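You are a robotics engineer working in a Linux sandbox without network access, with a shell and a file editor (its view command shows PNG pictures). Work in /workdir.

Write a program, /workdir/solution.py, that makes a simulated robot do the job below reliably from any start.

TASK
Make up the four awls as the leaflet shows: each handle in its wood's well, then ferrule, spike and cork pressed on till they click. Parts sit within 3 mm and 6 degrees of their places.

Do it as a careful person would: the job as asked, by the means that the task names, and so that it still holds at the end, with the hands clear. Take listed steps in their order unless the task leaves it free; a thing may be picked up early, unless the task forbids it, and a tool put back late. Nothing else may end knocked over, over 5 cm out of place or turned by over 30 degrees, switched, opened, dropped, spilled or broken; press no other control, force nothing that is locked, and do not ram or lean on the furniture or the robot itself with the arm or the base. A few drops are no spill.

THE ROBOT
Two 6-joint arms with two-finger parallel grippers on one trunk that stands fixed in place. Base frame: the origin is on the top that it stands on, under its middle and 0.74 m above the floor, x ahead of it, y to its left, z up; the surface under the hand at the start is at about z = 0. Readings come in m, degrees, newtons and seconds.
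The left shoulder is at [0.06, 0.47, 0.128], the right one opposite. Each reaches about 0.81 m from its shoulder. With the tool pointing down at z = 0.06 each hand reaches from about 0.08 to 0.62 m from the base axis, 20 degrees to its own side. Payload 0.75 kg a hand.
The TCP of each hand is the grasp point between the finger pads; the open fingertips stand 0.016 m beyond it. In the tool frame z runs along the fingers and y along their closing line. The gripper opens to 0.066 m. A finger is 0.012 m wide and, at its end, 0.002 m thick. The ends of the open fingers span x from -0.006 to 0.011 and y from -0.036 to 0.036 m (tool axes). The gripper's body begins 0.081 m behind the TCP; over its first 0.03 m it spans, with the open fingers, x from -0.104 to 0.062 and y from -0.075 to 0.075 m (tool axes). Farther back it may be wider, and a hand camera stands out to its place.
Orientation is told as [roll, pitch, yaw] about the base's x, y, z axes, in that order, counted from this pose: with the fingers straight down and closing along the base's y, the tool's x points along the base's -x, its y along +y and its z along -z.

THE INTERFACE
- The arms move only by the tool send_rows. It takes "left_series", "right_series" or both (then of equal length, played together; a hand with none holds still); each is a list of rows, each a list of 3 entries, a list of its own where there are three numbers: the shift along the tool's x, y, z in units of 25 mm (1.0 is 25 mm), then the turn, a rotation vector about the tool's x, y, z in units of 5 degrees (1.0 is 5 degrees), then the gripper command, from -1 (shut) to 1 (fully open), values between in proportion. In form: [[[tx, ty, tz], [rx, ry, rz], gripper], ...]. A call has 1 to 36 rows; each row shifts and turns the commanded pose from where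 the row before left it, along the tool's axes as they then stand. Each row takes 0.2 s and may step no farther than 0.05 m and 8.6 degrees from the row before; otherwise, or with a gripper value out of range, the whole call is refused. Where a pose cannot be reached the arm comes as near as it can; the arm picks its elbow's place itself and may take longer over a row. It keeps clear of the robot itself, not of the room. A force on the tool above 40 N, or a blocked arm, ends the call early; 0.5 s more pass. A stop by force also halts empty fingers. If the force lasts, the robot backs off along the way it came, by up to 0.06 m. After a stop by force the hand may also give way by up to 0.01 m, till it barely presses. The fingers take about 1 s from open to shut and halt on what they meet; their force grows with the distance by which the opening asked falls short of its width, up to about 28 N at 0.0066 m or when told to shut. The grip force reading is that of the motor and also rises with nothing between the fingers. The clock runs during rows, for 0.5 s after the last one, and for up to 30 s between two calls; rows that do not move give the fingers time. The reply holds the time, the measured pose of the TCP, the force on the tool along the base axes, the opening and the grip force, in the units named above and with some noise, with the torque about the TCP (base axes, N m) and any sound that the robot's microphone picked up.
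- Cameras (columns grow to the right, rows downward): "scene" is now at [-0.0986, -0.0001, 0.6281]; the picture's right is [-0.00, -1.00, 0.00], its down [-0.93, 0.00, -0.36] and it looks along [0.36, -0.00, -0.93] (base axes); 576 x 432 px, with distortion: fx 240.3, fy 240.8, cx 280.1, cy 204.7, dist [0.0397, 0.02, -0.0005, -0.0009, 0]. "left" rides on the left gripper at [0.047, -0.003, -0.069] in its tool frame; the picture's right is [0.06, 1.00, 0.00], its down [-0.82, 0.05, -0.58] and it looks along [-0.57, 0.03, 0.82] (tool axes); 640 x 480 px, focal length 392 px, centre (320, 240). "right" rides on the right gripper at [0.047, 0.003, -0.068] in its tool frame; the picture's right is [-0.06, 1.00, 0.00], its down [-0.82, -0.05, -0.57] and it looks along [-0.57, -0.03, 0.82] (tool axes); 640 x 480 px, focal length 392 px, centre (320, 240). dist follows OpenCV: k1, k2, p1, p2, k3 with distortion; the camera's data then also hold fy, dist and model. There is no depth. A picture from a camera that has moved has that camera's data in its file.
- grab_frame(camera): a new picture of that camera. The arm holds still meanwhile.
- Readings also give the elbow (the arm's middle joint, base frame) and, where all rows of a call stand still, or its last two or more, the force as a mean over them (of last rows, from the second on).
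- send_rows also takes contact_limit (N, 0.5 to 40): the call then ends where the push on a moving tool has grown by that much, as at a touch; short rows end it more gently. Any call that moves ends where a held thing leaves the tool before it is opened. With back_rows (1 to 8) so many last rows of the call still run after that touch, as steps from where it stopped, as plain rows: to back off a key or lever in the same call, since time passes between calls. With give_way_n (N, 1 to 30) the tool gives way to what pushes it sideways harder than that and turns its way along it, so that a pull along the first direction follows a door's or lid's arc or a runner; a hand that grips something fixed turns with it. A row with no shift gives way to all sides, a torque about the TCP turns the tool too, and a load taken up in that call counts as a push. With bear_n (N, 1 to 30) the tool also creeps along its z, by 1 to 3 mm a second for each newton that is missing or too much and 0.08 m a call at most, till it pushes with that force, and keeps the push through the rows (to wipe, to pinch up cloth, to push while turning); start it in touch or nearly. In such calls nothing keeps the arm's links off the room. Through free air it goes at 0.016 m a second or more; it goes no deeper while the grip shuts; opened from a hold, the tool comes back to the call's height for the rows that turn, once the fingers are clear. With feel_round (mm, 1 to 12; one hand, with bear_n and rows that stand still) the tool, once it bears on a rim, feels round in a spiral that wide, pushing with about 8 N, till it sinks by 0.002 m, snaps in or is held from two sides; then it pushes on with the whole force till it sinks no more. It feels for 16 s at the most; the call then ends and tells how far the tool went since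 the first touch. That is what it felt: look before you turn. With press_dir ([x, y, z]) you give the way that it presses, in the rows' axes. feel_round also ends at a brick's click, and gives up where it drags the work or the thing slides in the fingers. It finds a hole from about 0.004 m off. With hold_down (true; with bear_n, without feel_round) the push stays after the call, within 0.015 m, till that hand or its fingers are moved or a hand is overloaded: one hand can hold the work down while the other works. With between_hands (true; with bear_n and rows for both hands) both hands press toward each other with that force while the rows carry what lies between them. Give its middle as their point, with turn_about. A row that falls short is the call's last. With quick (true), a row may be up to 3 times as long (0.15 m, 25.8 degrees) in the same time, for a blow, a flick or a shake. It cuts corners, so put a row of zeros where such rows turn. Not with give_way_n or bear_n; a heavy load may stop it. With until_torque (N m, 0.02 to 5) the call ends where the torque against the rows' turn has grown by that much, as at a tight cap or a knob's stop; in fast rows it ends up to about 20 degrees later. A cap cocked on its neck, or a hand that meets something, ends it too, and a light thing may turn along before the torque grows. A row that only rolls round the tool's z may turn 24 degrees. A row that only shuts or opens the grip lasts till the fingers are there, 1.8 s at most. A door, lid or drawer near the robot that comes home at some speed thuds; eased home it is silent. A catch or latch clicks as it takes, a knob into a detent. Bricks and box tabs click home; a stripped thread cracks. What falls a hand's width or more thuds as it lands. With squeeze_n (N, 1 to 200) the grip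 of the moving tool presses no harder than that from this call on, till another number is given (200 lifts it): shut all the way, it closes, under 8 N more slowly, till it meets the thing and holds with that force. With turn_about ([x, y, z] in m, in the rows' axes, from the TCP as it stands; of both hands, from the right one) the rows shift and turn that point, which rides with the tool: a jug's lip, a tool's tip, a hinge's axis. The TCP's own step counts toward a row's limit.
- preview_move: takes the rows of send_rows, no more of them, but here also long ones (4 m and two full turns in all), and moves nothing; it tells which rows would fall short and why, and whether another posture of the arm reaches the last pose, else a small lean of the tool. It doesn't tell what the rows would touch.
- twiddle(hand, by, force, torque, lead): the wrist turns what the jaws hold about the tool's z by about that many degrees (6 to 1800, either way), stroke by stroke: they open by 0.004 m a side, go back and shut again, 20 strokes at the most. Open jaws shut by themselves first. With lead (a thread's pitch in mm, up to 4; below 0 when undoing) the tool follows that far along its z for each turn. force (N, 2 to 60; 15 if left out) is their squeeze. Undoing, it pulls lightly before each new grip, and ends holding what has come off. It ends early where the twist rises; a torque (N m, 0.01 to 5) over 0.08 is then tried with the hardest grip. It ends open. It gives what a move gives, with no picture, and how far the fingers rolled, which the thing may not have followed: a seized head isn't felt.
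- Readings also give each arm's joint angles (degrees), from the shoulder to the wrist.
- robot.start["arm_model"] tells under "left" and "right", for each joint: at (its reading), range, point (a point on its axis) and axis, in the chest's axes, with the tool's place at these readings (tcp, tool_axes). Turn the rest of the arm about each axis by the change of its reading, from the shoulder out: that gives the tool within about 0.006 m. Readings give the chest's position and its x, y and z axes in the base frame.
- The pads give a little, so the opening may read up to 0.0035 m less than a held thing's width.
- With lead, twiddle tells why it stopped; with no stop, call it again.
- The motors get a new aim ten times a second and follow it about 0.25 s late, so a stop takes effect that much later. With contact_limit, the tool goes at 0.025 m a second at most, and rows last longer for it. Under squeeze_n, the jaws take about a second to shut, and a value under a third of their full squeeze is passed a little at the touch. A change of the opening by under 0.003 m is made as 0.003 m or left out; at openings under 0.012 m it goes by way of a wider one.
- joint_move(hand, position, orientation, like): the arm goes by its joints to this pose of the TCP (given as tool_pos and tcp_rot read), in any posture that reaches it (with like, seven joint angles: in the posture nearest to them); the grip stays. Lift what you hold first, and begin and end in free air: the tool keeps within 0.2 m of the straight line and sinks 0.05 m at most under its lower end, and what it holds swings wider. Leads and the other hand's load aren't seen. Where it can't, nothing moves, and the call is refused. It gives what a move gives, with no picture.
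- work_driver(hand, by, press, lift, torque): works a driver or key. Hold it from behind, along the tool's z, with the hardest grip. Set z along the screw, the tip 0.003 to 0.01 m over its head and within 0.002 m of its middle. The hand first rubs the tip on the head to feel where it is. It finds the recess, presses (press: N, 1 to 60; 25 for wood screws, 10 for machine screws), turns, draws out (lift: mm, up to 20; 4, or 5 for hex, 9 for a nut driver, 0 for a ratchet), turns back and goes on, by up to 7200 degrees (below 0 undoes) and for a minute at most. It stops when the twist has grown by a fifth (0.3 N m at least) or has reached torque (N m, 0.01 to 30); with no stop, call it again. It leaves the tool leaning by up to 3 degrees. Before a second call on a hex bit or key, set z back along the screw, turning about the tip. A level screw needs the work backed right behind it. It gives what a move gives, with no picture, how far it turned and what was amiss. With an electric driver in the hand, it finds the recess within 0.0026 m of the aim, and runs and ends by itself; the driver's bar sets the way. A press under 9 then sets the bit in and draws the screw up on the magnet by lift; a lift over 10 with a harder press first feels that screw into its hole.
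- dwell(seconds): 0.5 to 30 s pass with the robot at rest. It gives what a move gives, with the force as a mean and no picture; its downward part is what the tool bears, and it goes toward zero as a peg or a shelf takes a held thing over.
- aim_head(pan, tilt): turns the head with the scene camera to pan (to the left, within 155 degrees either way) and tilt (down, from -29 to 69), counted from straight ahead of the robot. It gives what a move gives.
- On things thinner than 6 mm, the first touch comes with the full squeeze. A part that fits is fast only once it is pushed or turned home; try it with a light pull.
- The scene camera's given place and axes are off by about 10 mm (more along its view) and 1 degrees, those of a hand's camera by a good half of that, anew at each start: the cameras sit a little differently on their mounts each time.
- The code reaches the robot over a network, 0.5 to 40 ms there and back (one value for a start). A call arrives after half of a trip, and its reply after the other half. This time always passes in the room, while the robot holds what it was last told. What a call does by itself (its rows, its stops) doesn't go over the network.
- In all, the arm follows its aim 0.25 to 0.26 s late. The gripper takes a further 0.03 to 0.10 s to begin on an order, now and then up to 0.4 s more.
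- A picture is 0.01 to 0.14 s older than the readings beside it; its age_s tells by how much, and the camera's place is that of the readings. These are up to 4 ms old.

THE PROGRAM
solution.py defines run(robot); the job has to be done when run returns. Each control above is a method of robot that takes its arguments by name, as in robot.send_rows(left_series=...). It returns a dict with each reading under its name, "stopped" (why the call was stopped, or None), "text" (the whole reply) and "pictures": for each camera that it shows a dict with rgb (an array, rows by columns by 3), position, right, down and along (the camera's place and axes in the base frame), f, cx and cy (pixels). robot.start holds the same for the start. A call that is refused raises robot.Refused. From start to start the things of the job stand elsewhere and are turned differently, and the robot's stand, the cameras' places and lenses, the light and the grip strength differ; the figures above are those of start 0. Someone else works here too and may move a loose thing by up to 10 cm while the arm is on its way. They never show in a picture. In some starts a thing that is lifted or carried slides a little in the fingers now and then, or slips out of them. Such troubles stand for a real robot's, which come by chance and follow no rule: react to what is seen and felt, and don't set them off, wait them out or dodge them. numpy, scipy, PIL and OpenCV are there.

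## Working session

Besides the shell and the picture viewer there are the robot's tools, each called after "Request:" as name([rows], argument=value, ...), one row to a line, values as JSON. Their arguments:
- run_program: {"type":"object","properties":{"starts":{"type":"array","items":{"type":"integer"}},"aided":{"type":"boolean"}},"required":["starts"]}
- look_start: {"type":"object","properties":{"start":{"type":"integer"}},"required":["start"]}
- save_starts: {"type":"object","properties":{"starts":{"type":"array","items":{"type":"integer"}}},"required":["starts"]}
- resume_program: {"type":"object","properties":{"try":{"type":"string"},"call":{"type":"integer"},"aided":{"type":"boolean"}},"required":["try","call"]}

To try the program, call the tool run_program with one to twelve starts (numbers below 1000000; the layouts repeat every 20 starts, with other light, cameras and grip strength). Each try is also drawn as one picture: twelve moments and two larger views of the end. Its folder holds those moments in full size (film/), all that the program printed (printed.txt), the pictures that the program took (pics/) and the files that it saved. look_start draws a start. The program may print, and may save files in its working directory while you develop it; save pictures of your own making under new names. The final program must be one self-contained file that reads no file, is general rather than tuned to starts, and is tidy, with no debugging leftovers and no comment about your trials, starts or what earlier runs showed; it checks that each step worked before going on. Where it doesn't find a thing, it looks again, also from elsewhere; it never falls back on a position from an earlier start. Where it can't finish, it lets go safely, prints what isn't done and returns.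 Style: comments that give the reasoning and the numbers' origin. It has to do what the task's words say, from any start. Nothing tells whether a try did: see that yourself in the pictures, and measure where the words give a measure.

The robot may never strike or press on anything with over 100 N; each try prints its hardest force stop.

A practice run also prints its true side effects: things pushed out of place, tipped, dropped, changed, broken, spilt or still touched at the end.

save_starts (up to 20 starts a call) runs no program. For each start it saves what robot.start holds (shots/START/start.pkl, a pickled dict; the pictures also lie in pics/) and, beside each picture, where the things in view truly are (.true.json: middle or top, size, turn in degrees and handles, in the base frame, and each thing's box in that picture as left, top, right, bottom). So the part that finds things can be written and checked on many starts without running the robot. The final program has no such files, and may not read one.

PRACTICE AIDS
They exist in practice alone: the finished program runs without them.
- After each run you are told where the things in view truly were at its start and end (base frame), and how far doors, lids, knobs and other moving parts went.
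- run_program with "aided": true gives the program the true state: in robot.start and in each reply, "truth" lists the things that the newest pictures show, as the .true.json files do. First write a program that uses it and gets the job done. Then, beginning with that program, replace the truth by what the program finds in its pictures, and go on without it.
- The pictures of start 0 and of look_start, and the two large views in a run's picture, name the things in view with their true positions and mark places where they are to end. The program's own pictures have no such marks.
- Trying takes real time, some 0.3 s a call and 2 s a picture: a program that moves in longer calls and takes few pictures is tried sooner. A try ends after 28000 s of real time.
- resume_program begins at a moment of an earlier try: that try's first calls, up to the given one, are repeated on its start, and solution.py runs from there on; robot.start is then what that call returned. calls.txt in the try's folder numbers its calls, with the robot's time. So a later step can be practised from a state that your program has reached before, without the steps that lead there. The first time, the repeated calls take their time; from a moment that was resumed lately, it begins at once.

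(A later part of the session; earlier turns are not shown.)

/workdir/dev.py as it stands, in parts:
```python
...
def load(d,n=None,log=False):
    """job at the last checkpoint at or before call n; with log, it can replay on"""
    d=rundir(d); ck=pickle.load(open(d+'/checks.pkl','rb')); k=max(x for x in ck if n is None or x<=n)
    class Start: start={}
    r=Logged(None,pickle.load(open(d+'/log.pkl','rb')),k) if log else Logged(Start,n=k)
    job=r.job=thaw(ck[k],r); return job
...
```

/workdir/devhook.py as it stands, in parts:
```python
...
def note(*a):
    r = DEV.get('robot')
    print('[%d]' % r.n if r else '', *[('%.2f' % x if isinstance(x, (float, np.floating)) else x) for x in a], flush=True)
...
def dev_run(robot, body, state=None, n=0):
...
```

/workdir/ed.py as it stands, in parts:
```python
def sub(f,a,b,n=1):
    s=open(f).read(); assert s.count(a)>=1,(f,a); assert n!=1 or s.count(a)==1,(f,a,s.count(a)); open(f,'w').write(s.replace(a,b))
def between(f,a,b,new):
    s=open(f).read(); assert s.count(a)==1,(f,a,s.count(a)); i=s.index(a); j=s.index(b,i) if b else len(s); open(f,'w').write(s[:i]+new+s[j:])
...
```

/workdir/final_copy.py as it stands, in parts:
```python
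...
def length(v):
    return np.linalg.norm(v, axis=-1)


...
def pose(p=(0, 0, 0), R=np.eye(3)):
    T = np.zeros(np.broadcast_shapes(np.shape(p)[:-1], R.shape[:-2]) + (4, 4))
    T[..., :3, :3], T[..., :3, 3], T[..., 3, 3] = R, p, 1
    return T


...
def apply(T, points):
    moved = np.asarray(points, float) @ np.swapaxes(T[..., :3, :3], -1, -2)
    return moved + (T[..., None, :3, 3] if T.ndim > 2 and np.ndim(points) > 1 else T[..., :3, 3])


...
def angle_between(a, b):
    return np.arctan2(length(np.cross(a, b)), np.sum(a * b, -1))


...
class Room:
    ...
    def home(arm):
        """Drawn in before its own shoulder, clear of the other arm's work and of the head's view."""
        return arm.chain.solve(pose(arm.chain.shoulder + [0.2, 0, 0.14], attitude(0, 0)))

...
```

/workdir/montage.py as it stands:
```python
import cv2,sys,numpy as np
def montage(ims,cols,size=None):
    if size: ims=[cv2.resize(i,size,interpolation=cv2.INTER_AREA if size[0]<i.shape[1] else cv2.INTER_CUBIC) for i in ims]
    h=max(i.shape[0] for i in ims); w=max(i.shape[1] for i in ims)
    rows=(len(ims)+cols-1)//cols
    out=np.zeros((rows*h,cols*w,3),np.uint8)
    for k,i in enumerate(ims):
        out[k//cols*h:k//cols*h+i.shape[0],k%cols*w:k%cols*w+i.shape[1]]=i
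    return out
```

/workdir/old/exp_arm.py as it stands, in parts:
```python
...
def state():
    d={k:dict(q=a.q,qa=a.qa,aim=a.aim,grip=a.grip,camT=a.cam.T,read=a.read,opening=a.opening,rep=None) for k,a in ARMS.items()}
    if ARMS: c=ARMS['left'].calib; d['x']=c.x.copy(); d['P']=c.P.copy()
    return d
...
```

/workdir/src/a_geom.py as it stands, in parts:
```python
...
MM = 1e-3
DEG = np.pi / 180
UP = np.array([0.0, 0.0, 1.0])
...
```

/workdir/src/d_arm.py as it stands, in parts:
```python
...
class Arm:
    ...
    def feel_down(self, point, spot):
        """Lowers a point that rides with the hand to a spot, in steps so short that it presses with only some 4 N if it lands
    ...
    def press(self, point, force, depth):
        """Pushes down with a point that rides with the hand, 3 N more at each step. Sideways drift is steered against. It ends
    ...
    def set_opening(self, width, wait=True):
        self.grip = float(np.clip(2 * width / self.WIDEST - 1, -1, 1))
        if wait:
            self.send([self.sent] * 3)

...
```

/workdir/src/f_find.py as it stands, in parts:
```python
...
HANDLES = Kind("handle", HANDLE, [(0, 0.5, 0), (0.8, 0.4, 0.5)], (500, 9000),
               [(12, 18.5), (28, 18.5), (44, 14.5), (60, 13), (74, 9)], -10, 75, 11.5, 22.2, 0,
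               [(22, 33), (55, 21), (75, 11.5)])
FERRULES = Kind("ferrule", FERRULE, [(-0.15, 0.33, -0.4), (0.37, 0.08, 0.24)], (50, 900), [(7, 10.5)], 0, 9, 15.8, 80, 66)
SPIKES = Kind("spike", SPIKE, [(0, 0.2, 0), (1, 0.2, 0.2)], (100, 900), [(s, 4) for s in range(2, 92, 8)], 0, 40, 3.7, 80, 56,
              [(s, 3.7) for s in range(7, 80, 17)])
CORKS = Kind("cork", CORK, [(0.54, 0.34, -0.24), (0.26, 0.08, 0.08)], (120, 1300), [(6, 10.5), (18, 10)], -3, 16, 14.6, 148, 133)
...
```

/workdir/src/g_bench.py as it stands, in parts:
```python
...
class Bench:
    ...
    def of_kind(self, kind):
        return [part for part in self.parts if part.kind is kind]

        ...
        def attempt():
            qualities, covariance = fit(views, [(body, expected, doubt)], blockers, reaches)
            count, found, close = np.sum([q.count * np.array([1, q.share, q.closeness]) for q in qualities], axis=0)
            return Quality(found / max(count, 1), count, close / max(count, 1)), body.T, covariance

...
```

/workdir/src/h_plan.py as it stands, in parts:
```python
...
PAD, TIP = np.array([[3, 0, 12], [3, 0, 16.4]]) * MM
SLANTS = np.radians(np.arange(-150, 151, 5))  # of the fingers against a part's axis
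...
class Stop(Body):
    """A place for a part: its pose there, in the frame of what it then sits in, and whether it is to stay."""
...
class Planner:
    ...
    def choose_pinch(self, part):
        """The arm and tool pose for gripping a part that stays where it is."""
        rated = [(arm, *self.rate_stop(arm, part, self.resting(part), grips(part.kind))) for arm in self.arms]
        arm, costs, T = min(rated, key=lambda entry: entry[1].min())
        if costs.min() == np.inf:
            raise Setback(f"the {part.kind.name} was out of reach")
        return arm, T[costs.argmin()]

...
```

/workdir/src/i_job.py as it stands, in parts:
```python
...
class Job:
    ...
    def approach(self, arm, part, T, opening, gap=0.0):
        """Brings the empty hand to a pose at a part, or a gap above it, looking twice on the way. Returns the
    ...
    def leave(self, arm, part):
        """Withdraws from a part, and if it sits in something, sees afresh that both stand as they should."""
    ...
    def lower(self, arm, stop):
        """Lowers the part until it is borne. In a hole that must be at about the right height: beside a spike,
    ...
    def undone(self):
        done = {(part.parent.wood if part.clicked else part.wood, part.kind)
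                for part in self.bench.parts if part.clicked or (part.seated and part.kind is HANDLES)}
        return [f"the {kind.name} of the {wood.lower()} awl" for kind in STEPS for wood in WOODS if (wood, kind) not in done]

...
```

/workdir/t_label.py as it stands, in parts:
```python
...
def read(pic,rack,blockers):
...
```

```bash
cd /workdir && cat mk.sh; echo ---; cat e5.py; echo ---; grep -l "state\|STATE" e*.py *.sh *.py | sort -u | head; echo ---; sed -n '80,120p' devhook.py; echo ---; cat dev.py | head -50
```

```text
#!/bin/bash
cd /workdir && cat src/[a-i]_*.py devhook.py ${1:-e5.py} > solution.py && python -m py_compile solution.py
---
def run(robot):
    dev_run(robot, lambda job: job.run())
---
dev.py
devhook.py
solution.py
---
    try: body(job)
    except (Exception, Abort): traceback.print_exc(file=sys.stdout)
    finally:
        robot.flush(); robot.check(); pickle.dump(robot.checks, open('checks.pkl', 'wb')); pickle.dump(robot.log, open('log.pkl', 'wb'))
        print('spent %.0f of %.0f s, cpu %.0f, calls %d, t %.0f' % (robot.spent, time.time() - t0, time.process_time() - c0, robot.n, robot.last['t'])); print(' ' * 2700)
---
import pickle, glob, json, sys, time
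from montage import *
exec(''.join(open(f).read() for f in sorted(glob.glob('/workdir/src/[a-y]_*.py'))))
exec(open('/workdir/devhook.py').read())
np.set_printoptions(precision=2, suppress=True, linewidth=190, floatmode='fixed')
TW=np.array([1e3,1e3,1e3,57.3,57.3,57.3])
def overlay(pic,bodies,blockers,crop=None,zoom=1,gain=1.0,flip=True):
    im=np.clip(pic.rgb[:,:,::-1]*gain,0,255).astype('u1'); o=np.zeros(2)
    if crop is not None:
        (u,v),h=crop; u=int(np.clip(u,h,pic.size[0]-h)); v=int(np.clip(v,h,pic.size[1]-h)); im=im[v-h:v+h,u-h:u+h]; o=np.array([u-h,v-h])
    im=cv2.resize(im,None,fx=zoom,fy=zoom,interpolation=cv2.INTER_CUBIC)
    for b,col in zip(bodies,[(0,0,255),(0,255,0),(255,0,255),(255,255,0),(0,255,255)]*9):
        for u in pic.outline(b,blockers)[1]: cv2.circle(im,tuple(int(round(a)) for a in (u-o+.5)*zoom-.5),1 if zoom>2 else 0,col,-1)
    return im[::-1,::-1].copy() if flip else im
def logpic(e):
    hand=Body(finger_shape(e['opening']),e['hand']); cam=Body(None,e['cam'],hand); return Picture(e['shot'],cam),hand
def section(pic,T,half,z0,z1,res=8,gain=1.0):
    z=T[:3,2]; x=unit(np.cross(z,pic.eye-T[:3,3]))
    u,v=np.meshgrid(np.arange(-half*res,half*res+1)/res,np.arange(z1*res,z0*res-1,-1)/res)
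    P=T[:3,3]+u[...,None]*MM*x+v[...,None]*MM*z; px=pic.project(P)[0].astype('f4')
    return np.clip(cv2.remap(pic.rgb,px[...,0],px[...,1],cv2.INTER_CUBIC)[:,:,::-1]*gain,0,255).astype('u1')
def hcat(ims):
    h=max(i.shape[0] for i in ims); return np.hstack([np.pad(i,((0,h-i.shape[0]),(0,4),(0,0))) for i in ims])
def sets():
    return {int(f.split('start')[1].split('/')[0]):pickle.load(open(f,'rb')) for f in sorted(glob.glob('/workdir/runs/02[01]*/pics.pkl'))}
KN={k.name:k for k in (HANDLES,FERRULES,SPIKES,CORKS,HOLDER)}
def rundir(d): return d if '/' in d else '/workdir/runs/'+d
def load(d,n=None,log=False):
    """job at the last checkpoint at or before call n; with log, it can replay on"""
    d=rundir(d); ck=pickle.load(open(d+'/checks.pkl','rb')); k=max(x for x in ck if n is None or x<=n)
    class Start: start={}
    r=Logged(None,pickle.load(open(d+'/log.pkl','rb')),k) if log else Logged(Start,n=k)
    job=r.job=thaw(ck[k],r); return job
def replay(d,n):
    """the job just after it has dealt with call n"""
    job=load(d,n,True); job.robot.stop_at=n+1; DEV['most']=99
    try: job.work()
    except Abort as e: print('stopped',e)
    return job
def shot(job,log,n):
    """puts the job's arm in the state of picture n of a log, and returns arm and picture"""
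    name,kw,rep=log[n]; arm=job.bench.arms[kw['camera']=='right']
    for a in job.bench.arms: a.take(log[max(k for k in log if k<n and 'left_opening' in log[k][2])][2]); a.correct(None)
    class R:
        pending=None; 
        def grab_frame(self,camera):
            r=dict(rep); r['pictures']={k:dict(s,rgb=cv2.imdecode(np.frombuffer(s['rgb'],'u1'),1) if isinstance(s['rgb'],bytes) else s['rgb']) for k,s in rep['pictures'].items()}; return r
    R.n=n; old=arm.robot; arm.robot=R(); pic=arm.picture(); arm.robot=old
    job.bench.calibration.update(arm,pic,job.bench.blockers(arm)); return arm,pic
def getlog(d): return pickle.load(open(rundir(d)+'/log.pkl','rb'))
```

```bash
cd /workdir && grep -v '#D$' src/h_plan.py | sed -n '1,125p'; grep -n "def choose_pinch" -A16 src/h_plan.py | grep -v '#D$' | cut -d- -f2-; grep -n "def finger_shape" -B6 -A22 src/c_vision.py | cut -d- -f2-; grep -n "^TIP\|^PAD" src/*.py
```

```text
# ---------------------------------------------------------------- planning grips

# The point of the pads that meets a part's axis: 4 mm from the tips, which then clear the table
# when they take a lying cork.
PAD, TIP = np.array([[3, 0, 12], [3, 0, 16.4]]) * MM
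SLANTS = np.radians(np.arange(-150, 151, 5))  # of the fingers against a part's axis
SPINS = pose(R=about(Z, np.radians(np.arange(0, 360, 10))))  # of the hand round that axis
HOVER = 5 * MM  # a part is lined up this far above where it enters
SOFT_LIMITS = np.radians([4, 12, 12, 12, 12, 12])  # joints are better kept this far inside their limits
RELAY = 3.5  # the cost of setting a part down and taking it again

# Which arm takes a part, and at what pose; ways lists the stops that may follow, each with what it leaves to pay.
Plan = namedtuple("Plan", "part arm T ways")


class Stop(Body):
    """A place for a part: its pose there, in the frame of what it then sits in, and whether it is to stay."""

    def __init__(self, kind, T, parent=None, final=False, wood=None, spins=SPINS):
        super().__init__(kind.shape, T, parent)
        self.depth = kind.entry - kind.home if parent else 0
        self.final, self.wood, self.spins = final, wood, spins

    @property
    def mouth(self):
        """Where the part's foot enters."""
        return apply(self.world, UP * self.depth)


def holds(station, slants=SLANTS, point=PAD):
    """Tool poses, in a part's frame, that put a point of the tool on its axis."""
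    R = attitude(0, slants)
    return pose(station * UP - (R @ np.asarray(point)[..., None])[..., 0], R)


def grips(kind):
    """The holds by which a part can be carried. Fingers that come from a handle's foot would shut on its collar."""
    return holds(kind.station, SLANTS[np.abs(SLANTS) < (97 if kind is HANDLES else 180) * DEG])


def off_ground(T, opening, part):
    """Tool poses, raised where need be for the fingertips (10 by 2 mm) to clear what a part rests on."""
    lowest = apply(T, TIP)[..., 2] - np.abs(T[..., 2, :2]) @ [5 * MM, opening / 2 + 2 * MM]
    return shifted(T, np.maximum(0, part.shape.lowest(part.world) + 0.8 * MM - lowest)[..., None] * UP)


def way_back(T):
    """The empty hand comes and goes midway between straight up and the camera's line of sight, so
    that the place stays in view."""
    return unit(UP + T[..., :3, :3] @ [0.57, 0, -0.82])


def way_in(T):
    """From where a held part comes to hover over its place; it stays short of the next awl."""
    return 0.045 * UP + 0.025 * unit(T[..., :3, :3] @ [0.57, 0, -0.82]) * [1, 1, 0]


class Planner:
    """Chooses arm, grip and way for a part. Most parts go straight to their awl. Where no arm reaches
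    both places, or a lying part points the wrong way, it is set down in between and taken again."""

    def __init__(self, bench):
        self.bench, self.room, self.arms = bench, bench.room, bench.arms
        self.failed = []  # arm and tool pose of each attempt that has not worked
        self.margin = 0  # more room that is wanted at a place on the table, when planning far ahead

    def rate(self, arm, kind, stop, hold, opening, skip):
        """For each hold: the cost of the best tool pose that gives it at the stop, and that pose. The closing line
        stays within 11 degrees of level. Leaning more than some 60 degrees, the wrist cannot line a part up."""
        T = off_ground(stop.world @ stop.spins @ hold[:, None], opening, stop)
        lean, roll = np.arctan2(-T[..., 2, 0], -T[..., 2, 2]), np.abs(T[..., 2, 1])
        cost = (lean / ((35 if stop.parent else 55) * DEG)) ** 2 + (roll / 0.2) ** 2
        cost[(roll > 0.2) | (lean < -62 * DEG) | (lean > 66 * DEG)] = np.inf
        if not stop.parent:  # with one fingertip on the table, the other must still shut below the part's middle
            cost[roll * opening > kind.shape.radius] = np.inf
        cost[cost < np.inf] += self.rate_poses(arm, kind, stop, T[cost < np.inf], opening, skip)
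        return cost.min(1), T[np.arange(len(hold)), cost.argmin(1)]

    def rate_poses(self, arm, kind, stop, T, opening, skip):
        """What counts against tool poses and the ways to them: joints near their limits, little room, a hidden stop,
        and likeness to an attempt that has failed."""
        rise = (stop.depth + HOVER) * UP
        way = np.stack([T] + [shifted(T, d) for d in (0.03 * way_back(T), 0.09 * way_back(T), rise, rise + way_in(T))])
        q = arm.solve(way)
        spare = arm.spare(q).min(0)
        cost = 1.5 * (np.maximum(0, 1 - spare / SOFT_LIMITS) ** 2).sum(-1) + 0.2 * (q[0, :, 5] / 2) ** 2
        usable = (spare.min(-1) > 0) & (np.ptp(q, axis=0).max(-1) < 45 * DEG)
        gap, least = np.where(usable, 1.0, 0), 1 * MM + (0 if stop.parent else self.margin)
        for angles in q:
            usable = gap > least
            if not usable.any():
                return np.inf
            gap[usable] = np.minimum(gap[usable], self.room.clearance(arm, angles[usable], opening, skip, landing=True))
        eyes = apply(way[1:3, usable].reshape(-1, 4, 4), arm.camera.T[:3, 3])
        target = apply(stop.world, kind.middle if stop.parent is None else UP * max(stop.depth + 2 * MM, kind.middle[2]))
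        for body in self.room.fixtures + self.bench.parts:
            if body not in skip and length(body.world[:3, 3] - target) < 0.25:
                cost[usable] += body.hides(target, eyes).reshape(2, -1).sum(0)
        for used, before in self.failed:
            alike = (used is arm) * np.exp(-2 * ((T - before)[:, :3, :3] ** 2).sum((1, 2)))
            cost += (length((T - before)[:, :3, 3]) < 0.025) * (0.4 + 1.5 * alike)
        return cost + np.where(gap > least, 3 * np.maximum(0, 1 - gap / 0.016) ** 2, np.inf)

    def rate_stop(self, arm, part, stop, hold):
        opening = arm.opening + LEEWAY if part is arm.held else part.kind.opening
        return self.rate(arm, part.kind, stop, hold, opening, self.bench.company(stop.parent) + [part])

    def elbow_room(self, part, spots):
        """How far spots on the table are from the robot, the furniture and the other parts."""
        others = [other.balls(other.world) for other in self.bench.parts if other is not part]
        balls = np.vstack([self.room.robot_balls(None, False)] + others)
        gaps = [(length(spots[..., None, :2] - balls[:, :2]) - balls[:, 3]).min(-1)]
        for body in self.room.solids:
            gaps += [solid.distance(apply(inverse(body.world), spots * [1, 1, 0] + 0.01 * UP)) for solid in body.shape.solids]
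        return np.min(gaps, axis=0)

    def resting(self, part, off=3 * MM):
        """The stop at which a part is now. Close to a wall it is taken off its middle; shutting draws it away."""
        if part.parent:
            return Stop(part.kind, part.T, part.parent)
        shifts = np.vstack([np.zeros(3), off * heading(np.radians(np.arange(0, 360, 30)))])
        return Stop(part.kind, shifted(part.T, shifts[np.minimum(self.elbow_room(part, part.middle + shifts), 0.018).argmax()]))

211:    def choose_pinch(self, part):
        """The arm and tool pose for gripping a part that stays where it is."""
        rated = [(arm, *self.rate_stop(arm, part, self.resting(part), grips(part.kind))) for arm in self.arms]
        arm, costs, T = min(rated, key=lambda entry: entry[1].min())
        if costs.min() == np.inf:
            raise Setback(f"the {part.kind.name} was out of reach")
        return arm, T[costs.argmin()]

    def choose_makeshift(self, part):
        """A long part that lies where it cannot be gripped is pinched anywhere along it, if need be askew: the fingers,
        10 mm wide, turn it as they shut. Returns the arm, its pose and its opening."""
        rest, skews, options = self.resting(part), np.radians([0, 20, 35, 50, 60]), []
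        for (station, width), skew, arm in product(part.kind.pinches, np.r_[skews, -skews[1:]], self.arms):
            opening = width / np.cos(skew) + 0.01 * abs(np.tan(skew)) + LEEWAY
            if opening < arm.WIDEST:
                askew = holds(station) @ pose(PAD, about(Z, skew)) @ pose(-PAD)
                costs, T = self.rate(arm, part.kind, rest, askew, opening, [part])
        middle = well[:2] + LABEL_AT
        edges += [(side, (0, -0.3, -1)) for side in rectangle(middle - LABEL_HALF, middle + LABEL_HALF, 0.0002, 0.003)]
        edges.append((circle(well, 0.01875, 32), (1, 1, 0.5)))
    return Edged(edges, [Convex(box_corners([*RACK_LO, -RACK_HEIGHT], [*RACK_HI, -0.0005]))])


164:def finger_shape(opening):
    """Both fingers in the tool's frame. The corners (mm, y from the pad) were triangulated in the
    hand cameras' pictures: the fingers meet at their tips and spread behind them."""
    near, far, outer = (9.0, 0.04, 16.1), (-0.9, -0.11, 15.8), (9.0, 1.57, 16.1)
    far_back, outer_back = (-18.1, 4.74, -31.0), (15.8, 16.5, -18.0)
    tip = [near, far, outer, (-0.9, 1.6, 15.8), (-25, 6.7, -50), (-25, 28, -50), (22.2, 6.7, -50), (22.2, 30.5, -50)]
    root = box_corners((-27, 8, -81), (24, 45, -42))
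    edges, solids = [], []
    for side in (1, -1):
        def place(p):
            return ((np.array(p) + [-1.0, 0, 0.4]) * MM + [0, opening / 2, 0]) * [1, side, 1]
        for a, b, count, lo, hi in ((near, far, 10, 0.1, 0.9), (far, far_back, 30, 0.03, 1), (outer_back, outer, 30, 0, 0.97)):
            points, along = segment(place(a), place(b), count, lo, hi)
            edges.append(((points, along * side), (1, 1, 1)))
        solids += [Convex(place(tip)), Convex(place(root))]
    return Edged(edges, solids)


RACK = rack_shape()
LABELS = Compound([Convex(box_corners([*LABEL_AT - LABEL_HALF, 0], [*LABEL_AT + LABEL_HALF, 0.001]) + well) for well in WELLS])

# The loose block that the spikes stand in, and the leaflet's folded card, measured like the rack.
# The block's origin is under its middle; the leaflet's is in the middle of its front foot.
src/h_plan.py:7:PAD, TIP = np.array([[3, 0, 12], [3, 0, 16.4]]) * MM
```

```bash
cd /workdir && sed -n 55,92p src/f_find.py | grep -v '#D$'; cat > mkres.sh <<'E'
#!/bin/bash
# mkres.sh RUN CALL driver
cd /workdir && ./py - <<P
import pickle,base64,zlib
ck=pickle.load(open('runs/$1/checks.pkl','rb'))
open('/tmp/state.py','w').write('import zlib\nSTATE=zlib.decompress(base64.b64decode(%r))\nCALL=$2\n'%base64.b64encode(zlib.compress(ck[$2])).decode())
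P
cat src/[a-i]_*.py devhook.py /tmp/state.py $3 > solution.py && python -m py_compile solution.py && ls -la solution.py
E
chmod +x mkres.sh; cat py; ./py -c "
import pickle; print(sorted(pickle.load(open('runs/050_start145/checks.pkl','rb')))[-14:])"
```

```text
        radius, station = (self.shape.flank - [0, self.middle[2]]).T
        out, up = station * np.cos(slopes) + radius * np.sin(slopes), station * np.sin(slopes) - radius * np.cos(slopes)
        lifts = (below[:, np.round(out / MM).astype(int) + 60] - up).max(2)  # by place and slope
        lifts = lifts[np.argmax(lifts.min(1) >= heights)]
        R = about(Z, azimuth) @ about(Y, np.pi / 2 - slopes[lifts.argmin(), 0])
        return pose(eye + (lifts.min() - eye[2]) * ray - R @ self.middle, R)

    def rests(self, picture, pixel, fallen, props, like=None):
        """The poses in which it can rest with its middle at a pixel, as it was laid out or else after a fall.
        Corks are laid out on their sides, all else upright. With like, only those in line with that pose, in finer steps."""
        if self is HOLDER:
            place = picture.on_level(pixel, self.middle[2]) * [1, 1, 0]
            return [pose(place, about(Z, a)) for a in np.radians(np.arange(-90, 90, 8))]
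        step = (4 if self is SPIKES else 18) * DEG
        azimuths = np.arange(0, np.pi * (1 + self.long), step)
        if like is not None:
            azimuths = azimuth_of(like[:3, 2]) + np.add.outer([0, np.pi], step * np.linspace(-2, 2, 17)).ravel()
        level = ground(props, picture.on_level(pixel[None], RACK_HEIGHT + self.shape.radius))[0]
        if fallen == (self is CORKS):
            return [pose(picture.on_level(pixel, level + self.middle[2]) - self.middle)]
        place = picture.on_level(pixel, level + self.shape.radius)
        if not self.long:
            return [shifted(self.on_side(place, a), level * UP) for a in azimuths]
        # Seen along its length, a spike cannot be told from a fleck on the mat.
        poses = [self.toppled(picture.eye, place, a, props) for a in azimuths]
        return [T for T in poses if self is HANDLES or like is not None or abs(T[:3, 2] @ unit(place - picture.eye)) < 0.85]


HANDLES = Kind("handle", HANDLE, [(0, 0.5, 0), (0.8, 0.4, 0.5)], (500, 9000),
               [(12, 18.5), (28, 18.5), (44, 14.5), (60, 13), (74, 9)], -10, 75, 11.5, 22.2, 0,
               [(22, 33), (55, 21), (75, 11.5)])
FERRULES = Kind("ferrule", FERRULE, [(-0.15, 0.33, -0.4), (0.37, 0.08, 0.24)], (50, 900), [(7, 10.5)], 0, 9, 15.8, 80, 66)
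SPIKES = Kind("spike", SPIKE, [(0, 0.2, 0), (1, 0.2, 0.2)], (100, 900), [(s, 4) for s in range(2, 92, 8)], 0, 40, 3.7, 80, 56,
              [(s, 3.7) for s in range(7, 80, 17)])
CORKS = Kind("cork", CORK, [(0.54, 0.34, -0.24), (0.26, 0.08, 0.08)], (120, 1300), [(6, 10.5), (18, 10)], -3, 16, 14.6, 148, 133)
STEPS = (HANDLES, FERRULES, SPIKES, CORKS)  # in the leaflet's order
HOLDER = Kind("spike block", BLOCK, [(0.55, 0.38, -0.28), (0.3, 0.12, 0.12)], (4500, 20000))
# The words on the labels, and each wood's colour as Backdrop measures it.
#!/bin/bash
cd /workdir && PYTHONPATH=/workdir:$PYTHONPATH exec python "$@"
[695, 708, 726, 744, 755, 774, 793, 804, 815, 826, 843, 871, 896, 912]
```

```bash
cd /workdir && cat > e13.py <<'E'
VARIANT = 'pinch'
def run(robot):
    def body(job):
        cork = [p for p in job.bench.of_kind(CORKS) if p.seated and not p.clicked][0]
        spot = cork.middle
        try:
            if VARIANT == 'pinch':
                arm, T = job.planner.choose_pinch(cork)
                note('pinch', arm.side, np.degrees(angle_between(T[:3, 2], -UP)))
                T = job.approach(arm, cork, T, CORKS.opening)
                arm.set_opening(0)
                arm.press(apply(arm.hand.T, PAD), 30, 7 * MM)
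                job.leave(arm, cork)
            else:
                job.press(cork)
        finally:
            for n, (name, kw, rep) in job.robot.log.items():
                c = [t for t in rep.get('truth') or [] if 'cork' in t['name'] and length(t['centre'] - spot) < 0.02]
                if c and name != 'grab_frame': print('T', n, c[0]['centre'], c[0]['tilt'], rep.get('heard'), rep.get('left_opening'), rep.get('right_opening'))
    dev_run(robot, body, STATE, CALL)
E
./mkres.sh 050_start145 843 e13.py
```

```text
-rw-r--r-- 1 agent agent 171496 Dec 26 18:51 solution.py
```

Request:
resume_program(try="050_start145", call=843, aided=true)

```text
start 145: the program ran to its end; ended at 1559 s after 16 calls; force stops 0; side effects: none; picture: runs/051_start145/film.png
truly, at the start (base frame, m): blackwood handle middle [0.188, 0.273, 0.04], turned -124.0 degrees; boxwood handle middle [0.231, 0.01, 0.04], turned -136.0 degrees; padauk handle middle [0.447, 0.432, 0.04], turned 145.0 degrees; purpleheart handle middle [0.393, 0.292, 0.04], turned -149.0 degrees; brass ferrule middle [0.464, 0.245, 0.007], turned 140.0 degrees; steel spike middle [0.417, -0.28, 0.052], turned 92.0 degrees; cork guard middle [0.11, -0.152, 0.008], turned -109.0 degrees; brass ferrule middle [0.363, 0.224, 0.007], turned -56.0 degrees; steel spike middle [0.419, -0.32, 0.052], turned 92.0 degrees; cork guard middle [0.482, -0.086, 0.008], turned -27.0 degrees; brass ferrule middle [0.278, 0.126, 0.007], turned -18.0 degrees; steel spike middle [0.42, -0.36, 0.052], turned 92.0 degrees; cork guard middle [0.315, -0.2, 0.008], turned 135.0 degrees; brass ferrule middle [0.438, 0.03, 0.007], turned 92.0 degrees; steel spike middle [0.422, -0.4, 0.052], turned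 92.0 degrees; cork guard middle [0.262, -0.257, 0.008], turned 74.0 degrees
truly, at the end (base frame, m): blackwood handle middle [0.368, 0.086, 0.05], turned -115.0 degrees; boxwood handle middle [0.368, 0.022, 0.05], turned -121.0 degrees; padauk handle middle [0.368, -0.042, 0.05], turned 96.0 degrees; purpleheart handle middle [0.368, -0.106, 0.05], turned -17.0 degrees; brass ferrule middle [0.368, -0.042, 0.083], turned 111.0 degrees; cork guard middle [0.368, 0.022, 0.153], turned -160.0 degrees; brass ferrule middle [0.368, 0.086, 0.083], turned -56.0 degrees; steel spike middle [0.368, -0.042, 0.112], turned 54.0 degrees; cork guard middle [0.368, 0.086, 0.153], turned 34.0 degrees; brass ferrule middle [0.368, 0.022, 0.083], turned -59.0 degrees; steel spike middle [0.368, 0.022, 0.112], turned 104.0 degrees; cork guard middle [0.368, -0.042, 0.153], turned -97.0 degrees; brass ferrule middle [0.368, -0.106, 0.083], turned 151.0 degrees; cork guard middle [0.368, -0.106, 0.153], turned -100.0 degrees; star knob middle [0.33, -0.62, 0.012], turned 90.0 degrees; leaflet middle [0.631, -0.003, 0.133], turned -91.0 degrees
```

```bash
cd /workdir; cut -c1-200 runs/051_start145/printed.txt
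```

```text
[843] pinch left 15.17
[848] look left True [ 0.0  0.1 -0.2 -0.1  0.1  0.1]
[848] base 0.94 part 0.93 [ -0.2   0.4 133.0] [0.4 0.2]
[848] see cork 0.93
[848] approach cork True [-1.6 -0.9 -0.2  0.0  0.0  0.0]
[849] slid [ 1.1  0.7 -2.0  0.2  0.1  0.2] [ 1.2  1.8  0.7  0.7 -0.2 -0.9] [ 0.7  3.5  4.5  0.1 -8.6  0.2]
[850] base 0.93 part 0.91 [ -0.3   0.6 133.0] [ 0.6 -0.2]
[850] see cork 0.93
[850] approach cork False [ 0.4  0.3 -0.1  0.0  0.0  0.0]
[851] slid [ 0.3  0.2 -0.5  0.0  0.2  0.1] [ 0.8  1.0 -1.1 -1.3  1.0 -0.2] [ 0.3  2.5  0.8 -0.1 -3.5  0.3]
[851] trim [-0.3 -0.1  0.4]
[853] press 3 [-0.0  0.5 -0.2] [0.1, -0.8, 10.6] 0.01 False
[854] press 6 [-0.2  0.4 -0.5] [1.1, -1.0, 14.6] 0.01 False
[855] !! None snap
[855] press 9 [-0.8  1.5 -1.4] [2.7, -3.5, 16.8] 0.01 True
[858] slid [-0.5 -0.0 -0.8  0.1 -0.0  0.3] [-1.1 -0.1  1.7  1.7 -0.6 -4.4] [-0.8 -5.1 -2.1  0.1  7.3 -0.4]
[859]   slid handle 0.89 0.88
[859] base 0.89 part 0.97 [ -0.5   0.7 133.0] [ 0.6 -0.3]
[859] see cork 0.97
T 843 [0.368, 0.022, 0.154] 0 None 0.0291 0.0285
T 844 [0.368, 0.022, 0.154] 0 None 0.0291 0.0285
T 845 [0.368, 0.022, 0.154] 0 None 0.0291 0.0285
T 846 [0.368, 0.022, 0.154] 0 None 0.0291 0.0285
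T 847 [0.368, 0.022, 0.154] 0 None 0.0291 0.0285
T 849 [0.368, 0.022, 0.154] 0 None 0.0291 0.0285
T 851 [0.368, 0.022, 0.154] 0 None 0.0291 0.0285
T 852 [0.368, 0.022, 0.154] 0 None 0.015 0.0285
T 853 [0.368, 0.022, 0.154] 0 None 0.015 0.0285
T 854 [0.368, 0.022, 0.154] 0 None 0.015 0.0285
T 855 [0.367, 0.023, 0.153] 1 snap 0.015 0.0285
T 856 [0.367, 0.024, 0.153] 1 None 0.015 0.0285
T 857 [0.368, 0.022, 0.153] 0 None 0.0291 0.0285
T 858 [0.368, 0.022, 0.153] 0 None 0.0291 0.0285
spent 23 of 24 s, cpu 1, calls 859, t 1559
                                                                                                                                                                                                        
```

```bash
cd /workdir && cat > /tmp/ck2.py <<'E'
import pickle, numpy as np, glob, re, sys, collections
rows=collections.defaultdict(list)
for d in sorted(sum([glob.glob('runs/%s_*'%r) for r in sys.argv[1:]],[])):
    log=pickle.load(open(d+'/log.pkl','rb'))
    txt=open(d+'/printed.txt').read()
    presses=[(int(a),int(b)) for a,b in re.findall(r'\[(\d+)\] press (\d+) ',txt)]
    groups=[]
    for n,f in presses:
        if f==3: groups.append([])
        groups[-1].append(n)
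    for g in groups:
        rep=log[g[0]][2]; kw=log[g[0]][1]; side='left' if 'left_series' in kw else 'right'
        p=np.array(rep[side+'_tool_pos'])
        kind=re.findall(r'\] see (\w+)',txt[:txt.index('[%d] press 3 '%g[0])])[-1]
        s=[]
        for n in [g[0]-1]+g:
            r=log[n][2]
            c=[t for t in r.get('truth') or [] if kind in t['name'] and 'block' not in t['name'] and t['centre'][2]>0.075 and np.linalg.norm(np.array(t['centre'][:2])-p[:2])<0.045]
            if not c: continue
            c=min(c,key=lambda t:np.linalg.norm(np.array(t['centre'][:2])-p[:2]))
            s.append(c['tilt'])
        rot=rep[side+'_tcp_rot']
        rows[kind].append((np.hypot(rot[0],rot[1]), max(s,default=-1), len(g), bool(log[g[-1]][2].get('heard')), d[5:], g[0]))
for k,v in rows.items():
    print(k,len(v),'tilt',sorted(collections.Counter(x[1] for x in v).items()),'steps',sorted(collections.Counter(x[2] for x in v).items()),'slant max %.0f'%max(x[0] for x in v))
    print('  odd',[(round(x[0]),)+x[1:] for x in v if not x[3] or x[1]>=(7 if k=='cork' and len(sys.argv)>2 else 4)])
E
./py /tmp/ck2.py 049 050 | cut -c1-900
```

```text
ferrule 88 tilt [(0, 16), (1, 49), (2, 11), (3, 7), (4, 4), (5, 1)] steps [(5, 34), (6, 46), (7, 8)] slant max 15
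  odd [(7, 5, 6, True, '049_start133', 295), (2, 4, 5, True, '049_start134', 326), (11, 4, 6, True, '050_start141', 333), (3, 4, 6, True, '050_start141', 381), (8, 4, 5, True, '050_start151', 378)]
spike 88 tilt [(0, 36), (1, 52)] steps [(1, 1), (2, 30), (3, 47), (4, 10)] slant max 20
  odd []
cork 89 tilt [(0, 5), (1, 40), (2, 10), (3, 10), (4, 9), (5, 9), (6, 4), (7, 1), (8, 1)] steps [(2, 18), (3, 49), (4, 20), (9, 2)] slant max 21
  odd [(14, 7, 9, False, '050_start145', 856), (18, 8, 9, False, '050_start145', 883)]
```

```bash
cd /workdir && grep -n "def choose_press" -A22 src/h_plan.py; grep -n "def press" -A30 src/i_job.py; grep -n "presses" src/*.py | cut -c1-170
```

```text
267:    def choose_press(self, part):
268-        """The arm, tool pose, point of the tool and opening for pressing a part home. The pads alone would
269-        slip: so the fingertips bear on a ferrule's rim (astride the tenon) or on a cork's top, and a
270-        spike is pinched where it tapers."""
271-        kind, slants = part.kind, SLANTS[np.abs(SLANTS) < 60 * DEG]
272-        point = np.outer(4 * np.tanh(slants / (3 * DEG)), [MM, 0, 0]) + TIP  # the tips' lower edge
273-        station, opening = kind.shape.height + 1 * MM, 13.2 * MM if kind is FERRULES else 4 * MM
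274-        if kind is SPIKES:
275-            point, station, opening = np.tile(PAD, (len(slants), 1)), 83 * MM, kind.opening
276-        stop, options = Stop(kind, pose(UP * kind.home), part.parent), []
277-        stop.depth = 0
278-        for arm in self.arms:
279-            cost, T = self.rate(arm, kind, stop, holds(station, slants, point), opening, self.bench.company(part.parent))
280-            cost += 0.3 * np.abs(arm.solve(T) - arm.q).max(1)
281-            options.append((cost.min(), arm, T[cost.argmin()], point[cost.argmin()], opening))
282-            note('press plan', arm.side, cost.min(), slants[cost.argmin()] / DEG)  #D
283-        best = min(options, key=lambda option: option[0])
284-        if best[0] == np.inf:
285-            raise Setback(f"the {kind.name} could not be reached for pressing")
286-        return best[1:]
224:    def press(self, part):
225-        """Presses a part that sits on its awl till it clicks."""
226-        kind = part.kind
227-        arm, T, point, opening = self.planner.choose_press(part)
228-        clicks, gap = arm.clicks, 0 if kind is SPIKES else 3 * MM
229-        with self.attempt(arm, T):
230-            T = self.approach(arm, part, T, opening, gap)
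231-            if kind is SPIKES:
232-                arm.set_opening(0)
233-                note('grip', kind.name, arm.opening / MM)  #D
234-            else:
235-                arm.feel_down(apply(arm.hand.T, point), apply(T, point) - 7 * MM * UP)
236-            # The stiffest, the ferrule, takes 15 to 24 N on top of the joints' friction.
237-            part.presses += arm.clicks == clicks and arm.press(apply(arm.hand.T, point), 30, 7 * MM)
238-            part.clicked = arm.clicks > clicks
239-            if part.presses == 2 and kind is FERRULES:  # it clicks only one way up, and after a fall that cannot be seen
240-                part.T, part.seated, part.presses = part.turned_over(), False, 0
241-            elif part.presses == 2:
242-                print(f"The {kind.name} of the {part.parent.wood.lower()} awl will go no farther, but no click was heard.")
243-                part.clicked = True
244-            if kind is not SPIKES:
245-                arm.slide(6 * MM * UP)
246-            self.leave(arm, part)
247-            if not part.clicked:
248-                raise Setback(f"the {kind.name} did not click")
249-
250-    # ---- the order of things
251-
252-    def goals(self, kind, parts, early):
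253-        """Where parts may go to stay. Spikes fill the wells from the far end, so that an empty handle
254-        nearer to the block can pass them from one arm to the other."""
src/d_arm.py:62:    STIFFNESS = np.array([43, 265, 227, 78, 37, 10.4])  # the joints are springs; N m per radian, measured in presses
src/d_arm.py:226:        """Lowers a point that rides with the hand to a spot, in steps so short that it presses with only some 4 N if it lands
src/f_find.py:107:        self.presses = self.shifts = 0  # how often it has been pressed with the full force, and moved for want of a grip
src/i_job.py:237:            part.presses += arm.clicks == clicks and arm.press(apply(arm.hand.T, point), 30, 7 * MM)
src/i_job.py:239:            if part.presses == 2 and kind is FERRULES:  # it clicks only one way up, and after a fall that cannot be seen
src/i_job.py:240:                part.T, part.seated, part.presses = part.turned_over(), False, 0
src/i_job.py:241:            elif part.presses == 2:
```

```bash
cd /workdir && cp -r src old/src_1910 && cat > /tmp/e.py <<'E'
from ed import *
between(H, '        """The arm, tool pose, point of the tool and opening for pressing', '        stop, options = Stop(kind, pose(UP * kind.home), part.parent), []',
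'''        """The arm, tool pose, point of the tool and opening for pressing a part home. The pads slip on metal: so the
        fingertips bear on a ferrule's rim, astride the tenon, and a spike is pinched where it tapers. A cork is held by its
        sides, which keeps it straight; pushed on its top, it cocks on the point."""
        kind, slants = part.kind, SLANTS[np.abs(SLANTS) < 60 * DEG]
        point, station, opening = np.tile(PAD, (len(slants), 1)), 83 * MM if kind is SPIKES else kind.station, kind.opening
        if kind is FERRULES:
            point = np.outer(4 * np.tanh(slants / (3 * DEG)), [MM, 0, 0]) + TIP  # the tips' lower edge
            station, opening = kind.shape.height + 1 * MM, 13.2 * MM
''')
sub(I, '''        clicks, gap = arm.clicks, 0 if kind is SPIKES else 3 * MM
        with self.attempt(arm, T):
            T = self.approach(arm, part, T, opening, gap)
            if kind is SPIKES:
                arm.set_opening(0)
                note('grip', kind.name, arm.opening / MM)  #D
            else:
                arm.feel_down(apply(arm.hand.T, point), apply(T, point) - 7 * MM * UP)
''', '''        clicks, pinched = arm.clicks, kind is not FERRULES
        with self.attempt(arm, T):
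            T = self.approach(arm, part, T, opening, 0 if pinched else 3 * MM)
            if pinched:
                arm.set_opening(0)
                note('grip', kind.name, arm.opening / MM)  #D
            else:
                arm.feel_down(apply(arm.hand.T, point), apply(T, point) - 7 * MM * UP)
''')
sub(I, '''            elif part.presses == 2:
                print(f"The {kind.name} of the {part.parent.wood.lower()} awl will go no farther, but no click was heard.")
                part.clicked = True
            if kind is not SPIKES:
''', '''            elif part.presses == 3:  # the work goes on, but this part is reported as not done
                part.clicked = True
            if not pinched:
''')
sub(I, '''        done = {(part.parent.wood if part.clicked else part.wood, part.kind)
                for part in self.bench.parts if part.clicked or (part.seated and part.kind is HANDLES)}
''', '''        done = {(part.parent.wood if part.clicked else part.wood, part.kind)
                for part in self.bench.parts if (part.clicked and part.presses < 3) or (part.seated and part.kind is HANDLES)}
''')
E
./py /tmp/e.py; grep -n "def choose_press" -A12 src/h_plan.py | cut -c1-140; cat ed.py | head -30; grep -n "clicked" src/*.py | cut -c1-180
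```

```text
267:    def choose_press(self, part):
268-        """The arm, tool pose, point of the tool and opening for pressing a part home. The pads slip on metal: so the
269-        fingertips bear on a ferrule's rim, astride the tenon, and a spike is pinched where it tapers. A cork is held by its
270-        sides, which keeps it straight; pushed on its top, it cocks on the point."""
271-        kind, slants = part.kind, SLANTS[np.abs(SLANTS) < 60 * DEG]
272-        point, station, opening = np.tile(PAD, (len(slants), 1)), 83 * MM if kind is SPIKES else kind.station, kind.opening
273-        if kind is FERRULES:
274-            point = np.outer(4 * np.tanh(slants / (3 * DEG)), [MM, 0, 0]) + TIP  # the tips' lower edge
275-            station, opening = kind.shape.height + 1 * MM, 13.2 * MM
276-        stop, options = Stop(kind, pose(UP * kind.home), part.parent), []
277-        stop.depth = 0
278-        for arm in self.arms:
279-            cost, T = self.rate(arm, kind, stop, holds(station, slants, point), opening, self.bench.company(part.parent))
def sub(f,a,b,n=1):
    s=open(f).read(); assert s.count(a)>=1,(f,a); assert n!=1 or s.count(a)==1,(f,a,s.count(a)); open(f,'w').write(s.replace(a,b))
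def between(f,a,b,new):
    s=open(f).read(); assert s.count(a)==1,(f,a,s.count(a)); i=s.index(a); j=s.index(b,i) if b else len(s); open(f,'w').write(s[:i]+new+s[j:])
A,B,C,D,E,F,G,H,I=['src/'+n for n in 'a_geom.py b_chain.py c_vision.py d_arm.py e_room.py f_find.py g_bench.py h_plan.py i_job.py'.split()]
src/f_find.py:103:        self.kind, self.wood, self.seated, self.clicked, self.wedged = kind, wood, False, False, False
src/g_bench.py:35:                if handle.seated and sum(part.clicked for part in self.riders(handle)) == STEPS.index(kind) - 1]
src/g_bench.py:260:                if part.clicked:
src/i_job.py:220:        part.clicked = arm.clicks > clicks and bool(self.bench.company(stop.parent))
src/i_job.py:221:        part.seated = stop.final or part.clicked
src/i_job.py:238:            part.clicked = arm.clicks > clicks
src/i_job.py:242:                part.clicked = True
src/i_job.py:246:            if not part.clicked:
src/i_job.py:281:            if not part.clicked and kind is not HANDLES:
src/i_job.py:305:        for cork in [part for part in self.bench.of_kind(CORKS) if part.clicked]:
src/i_job.py:355:        done = {(part.parent.wood if part.clicked else part.wood, part.kind)
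src/i_job.py:356:                for part in self.bench.parts if (part.clicked and part.presses < 3) or (part.seated and part.kind is HANDLES)}
```

```bash
cd /workdir && ./mk.sh && python lint.py; tail -3 solution.py; awk 'length>130' src/*.py | grep -v '#D$' | wc -l
```

```text
unused ['BOX_EDGES', 'base64', 'os', 'run']
unused methods ['persistent_id', 'persistent_load']
odd attrs []
        print('spent %.0f of %.0f s, cpu %.0f, calls %d, t %.0f' % (robot.spent, time.time() - t0, time.process_time() - c0, robot.n, robot.last['t'])); print(' ' * 2700)
def run(robot):
    dev_run(robot, lambda job: job.run())
0
```

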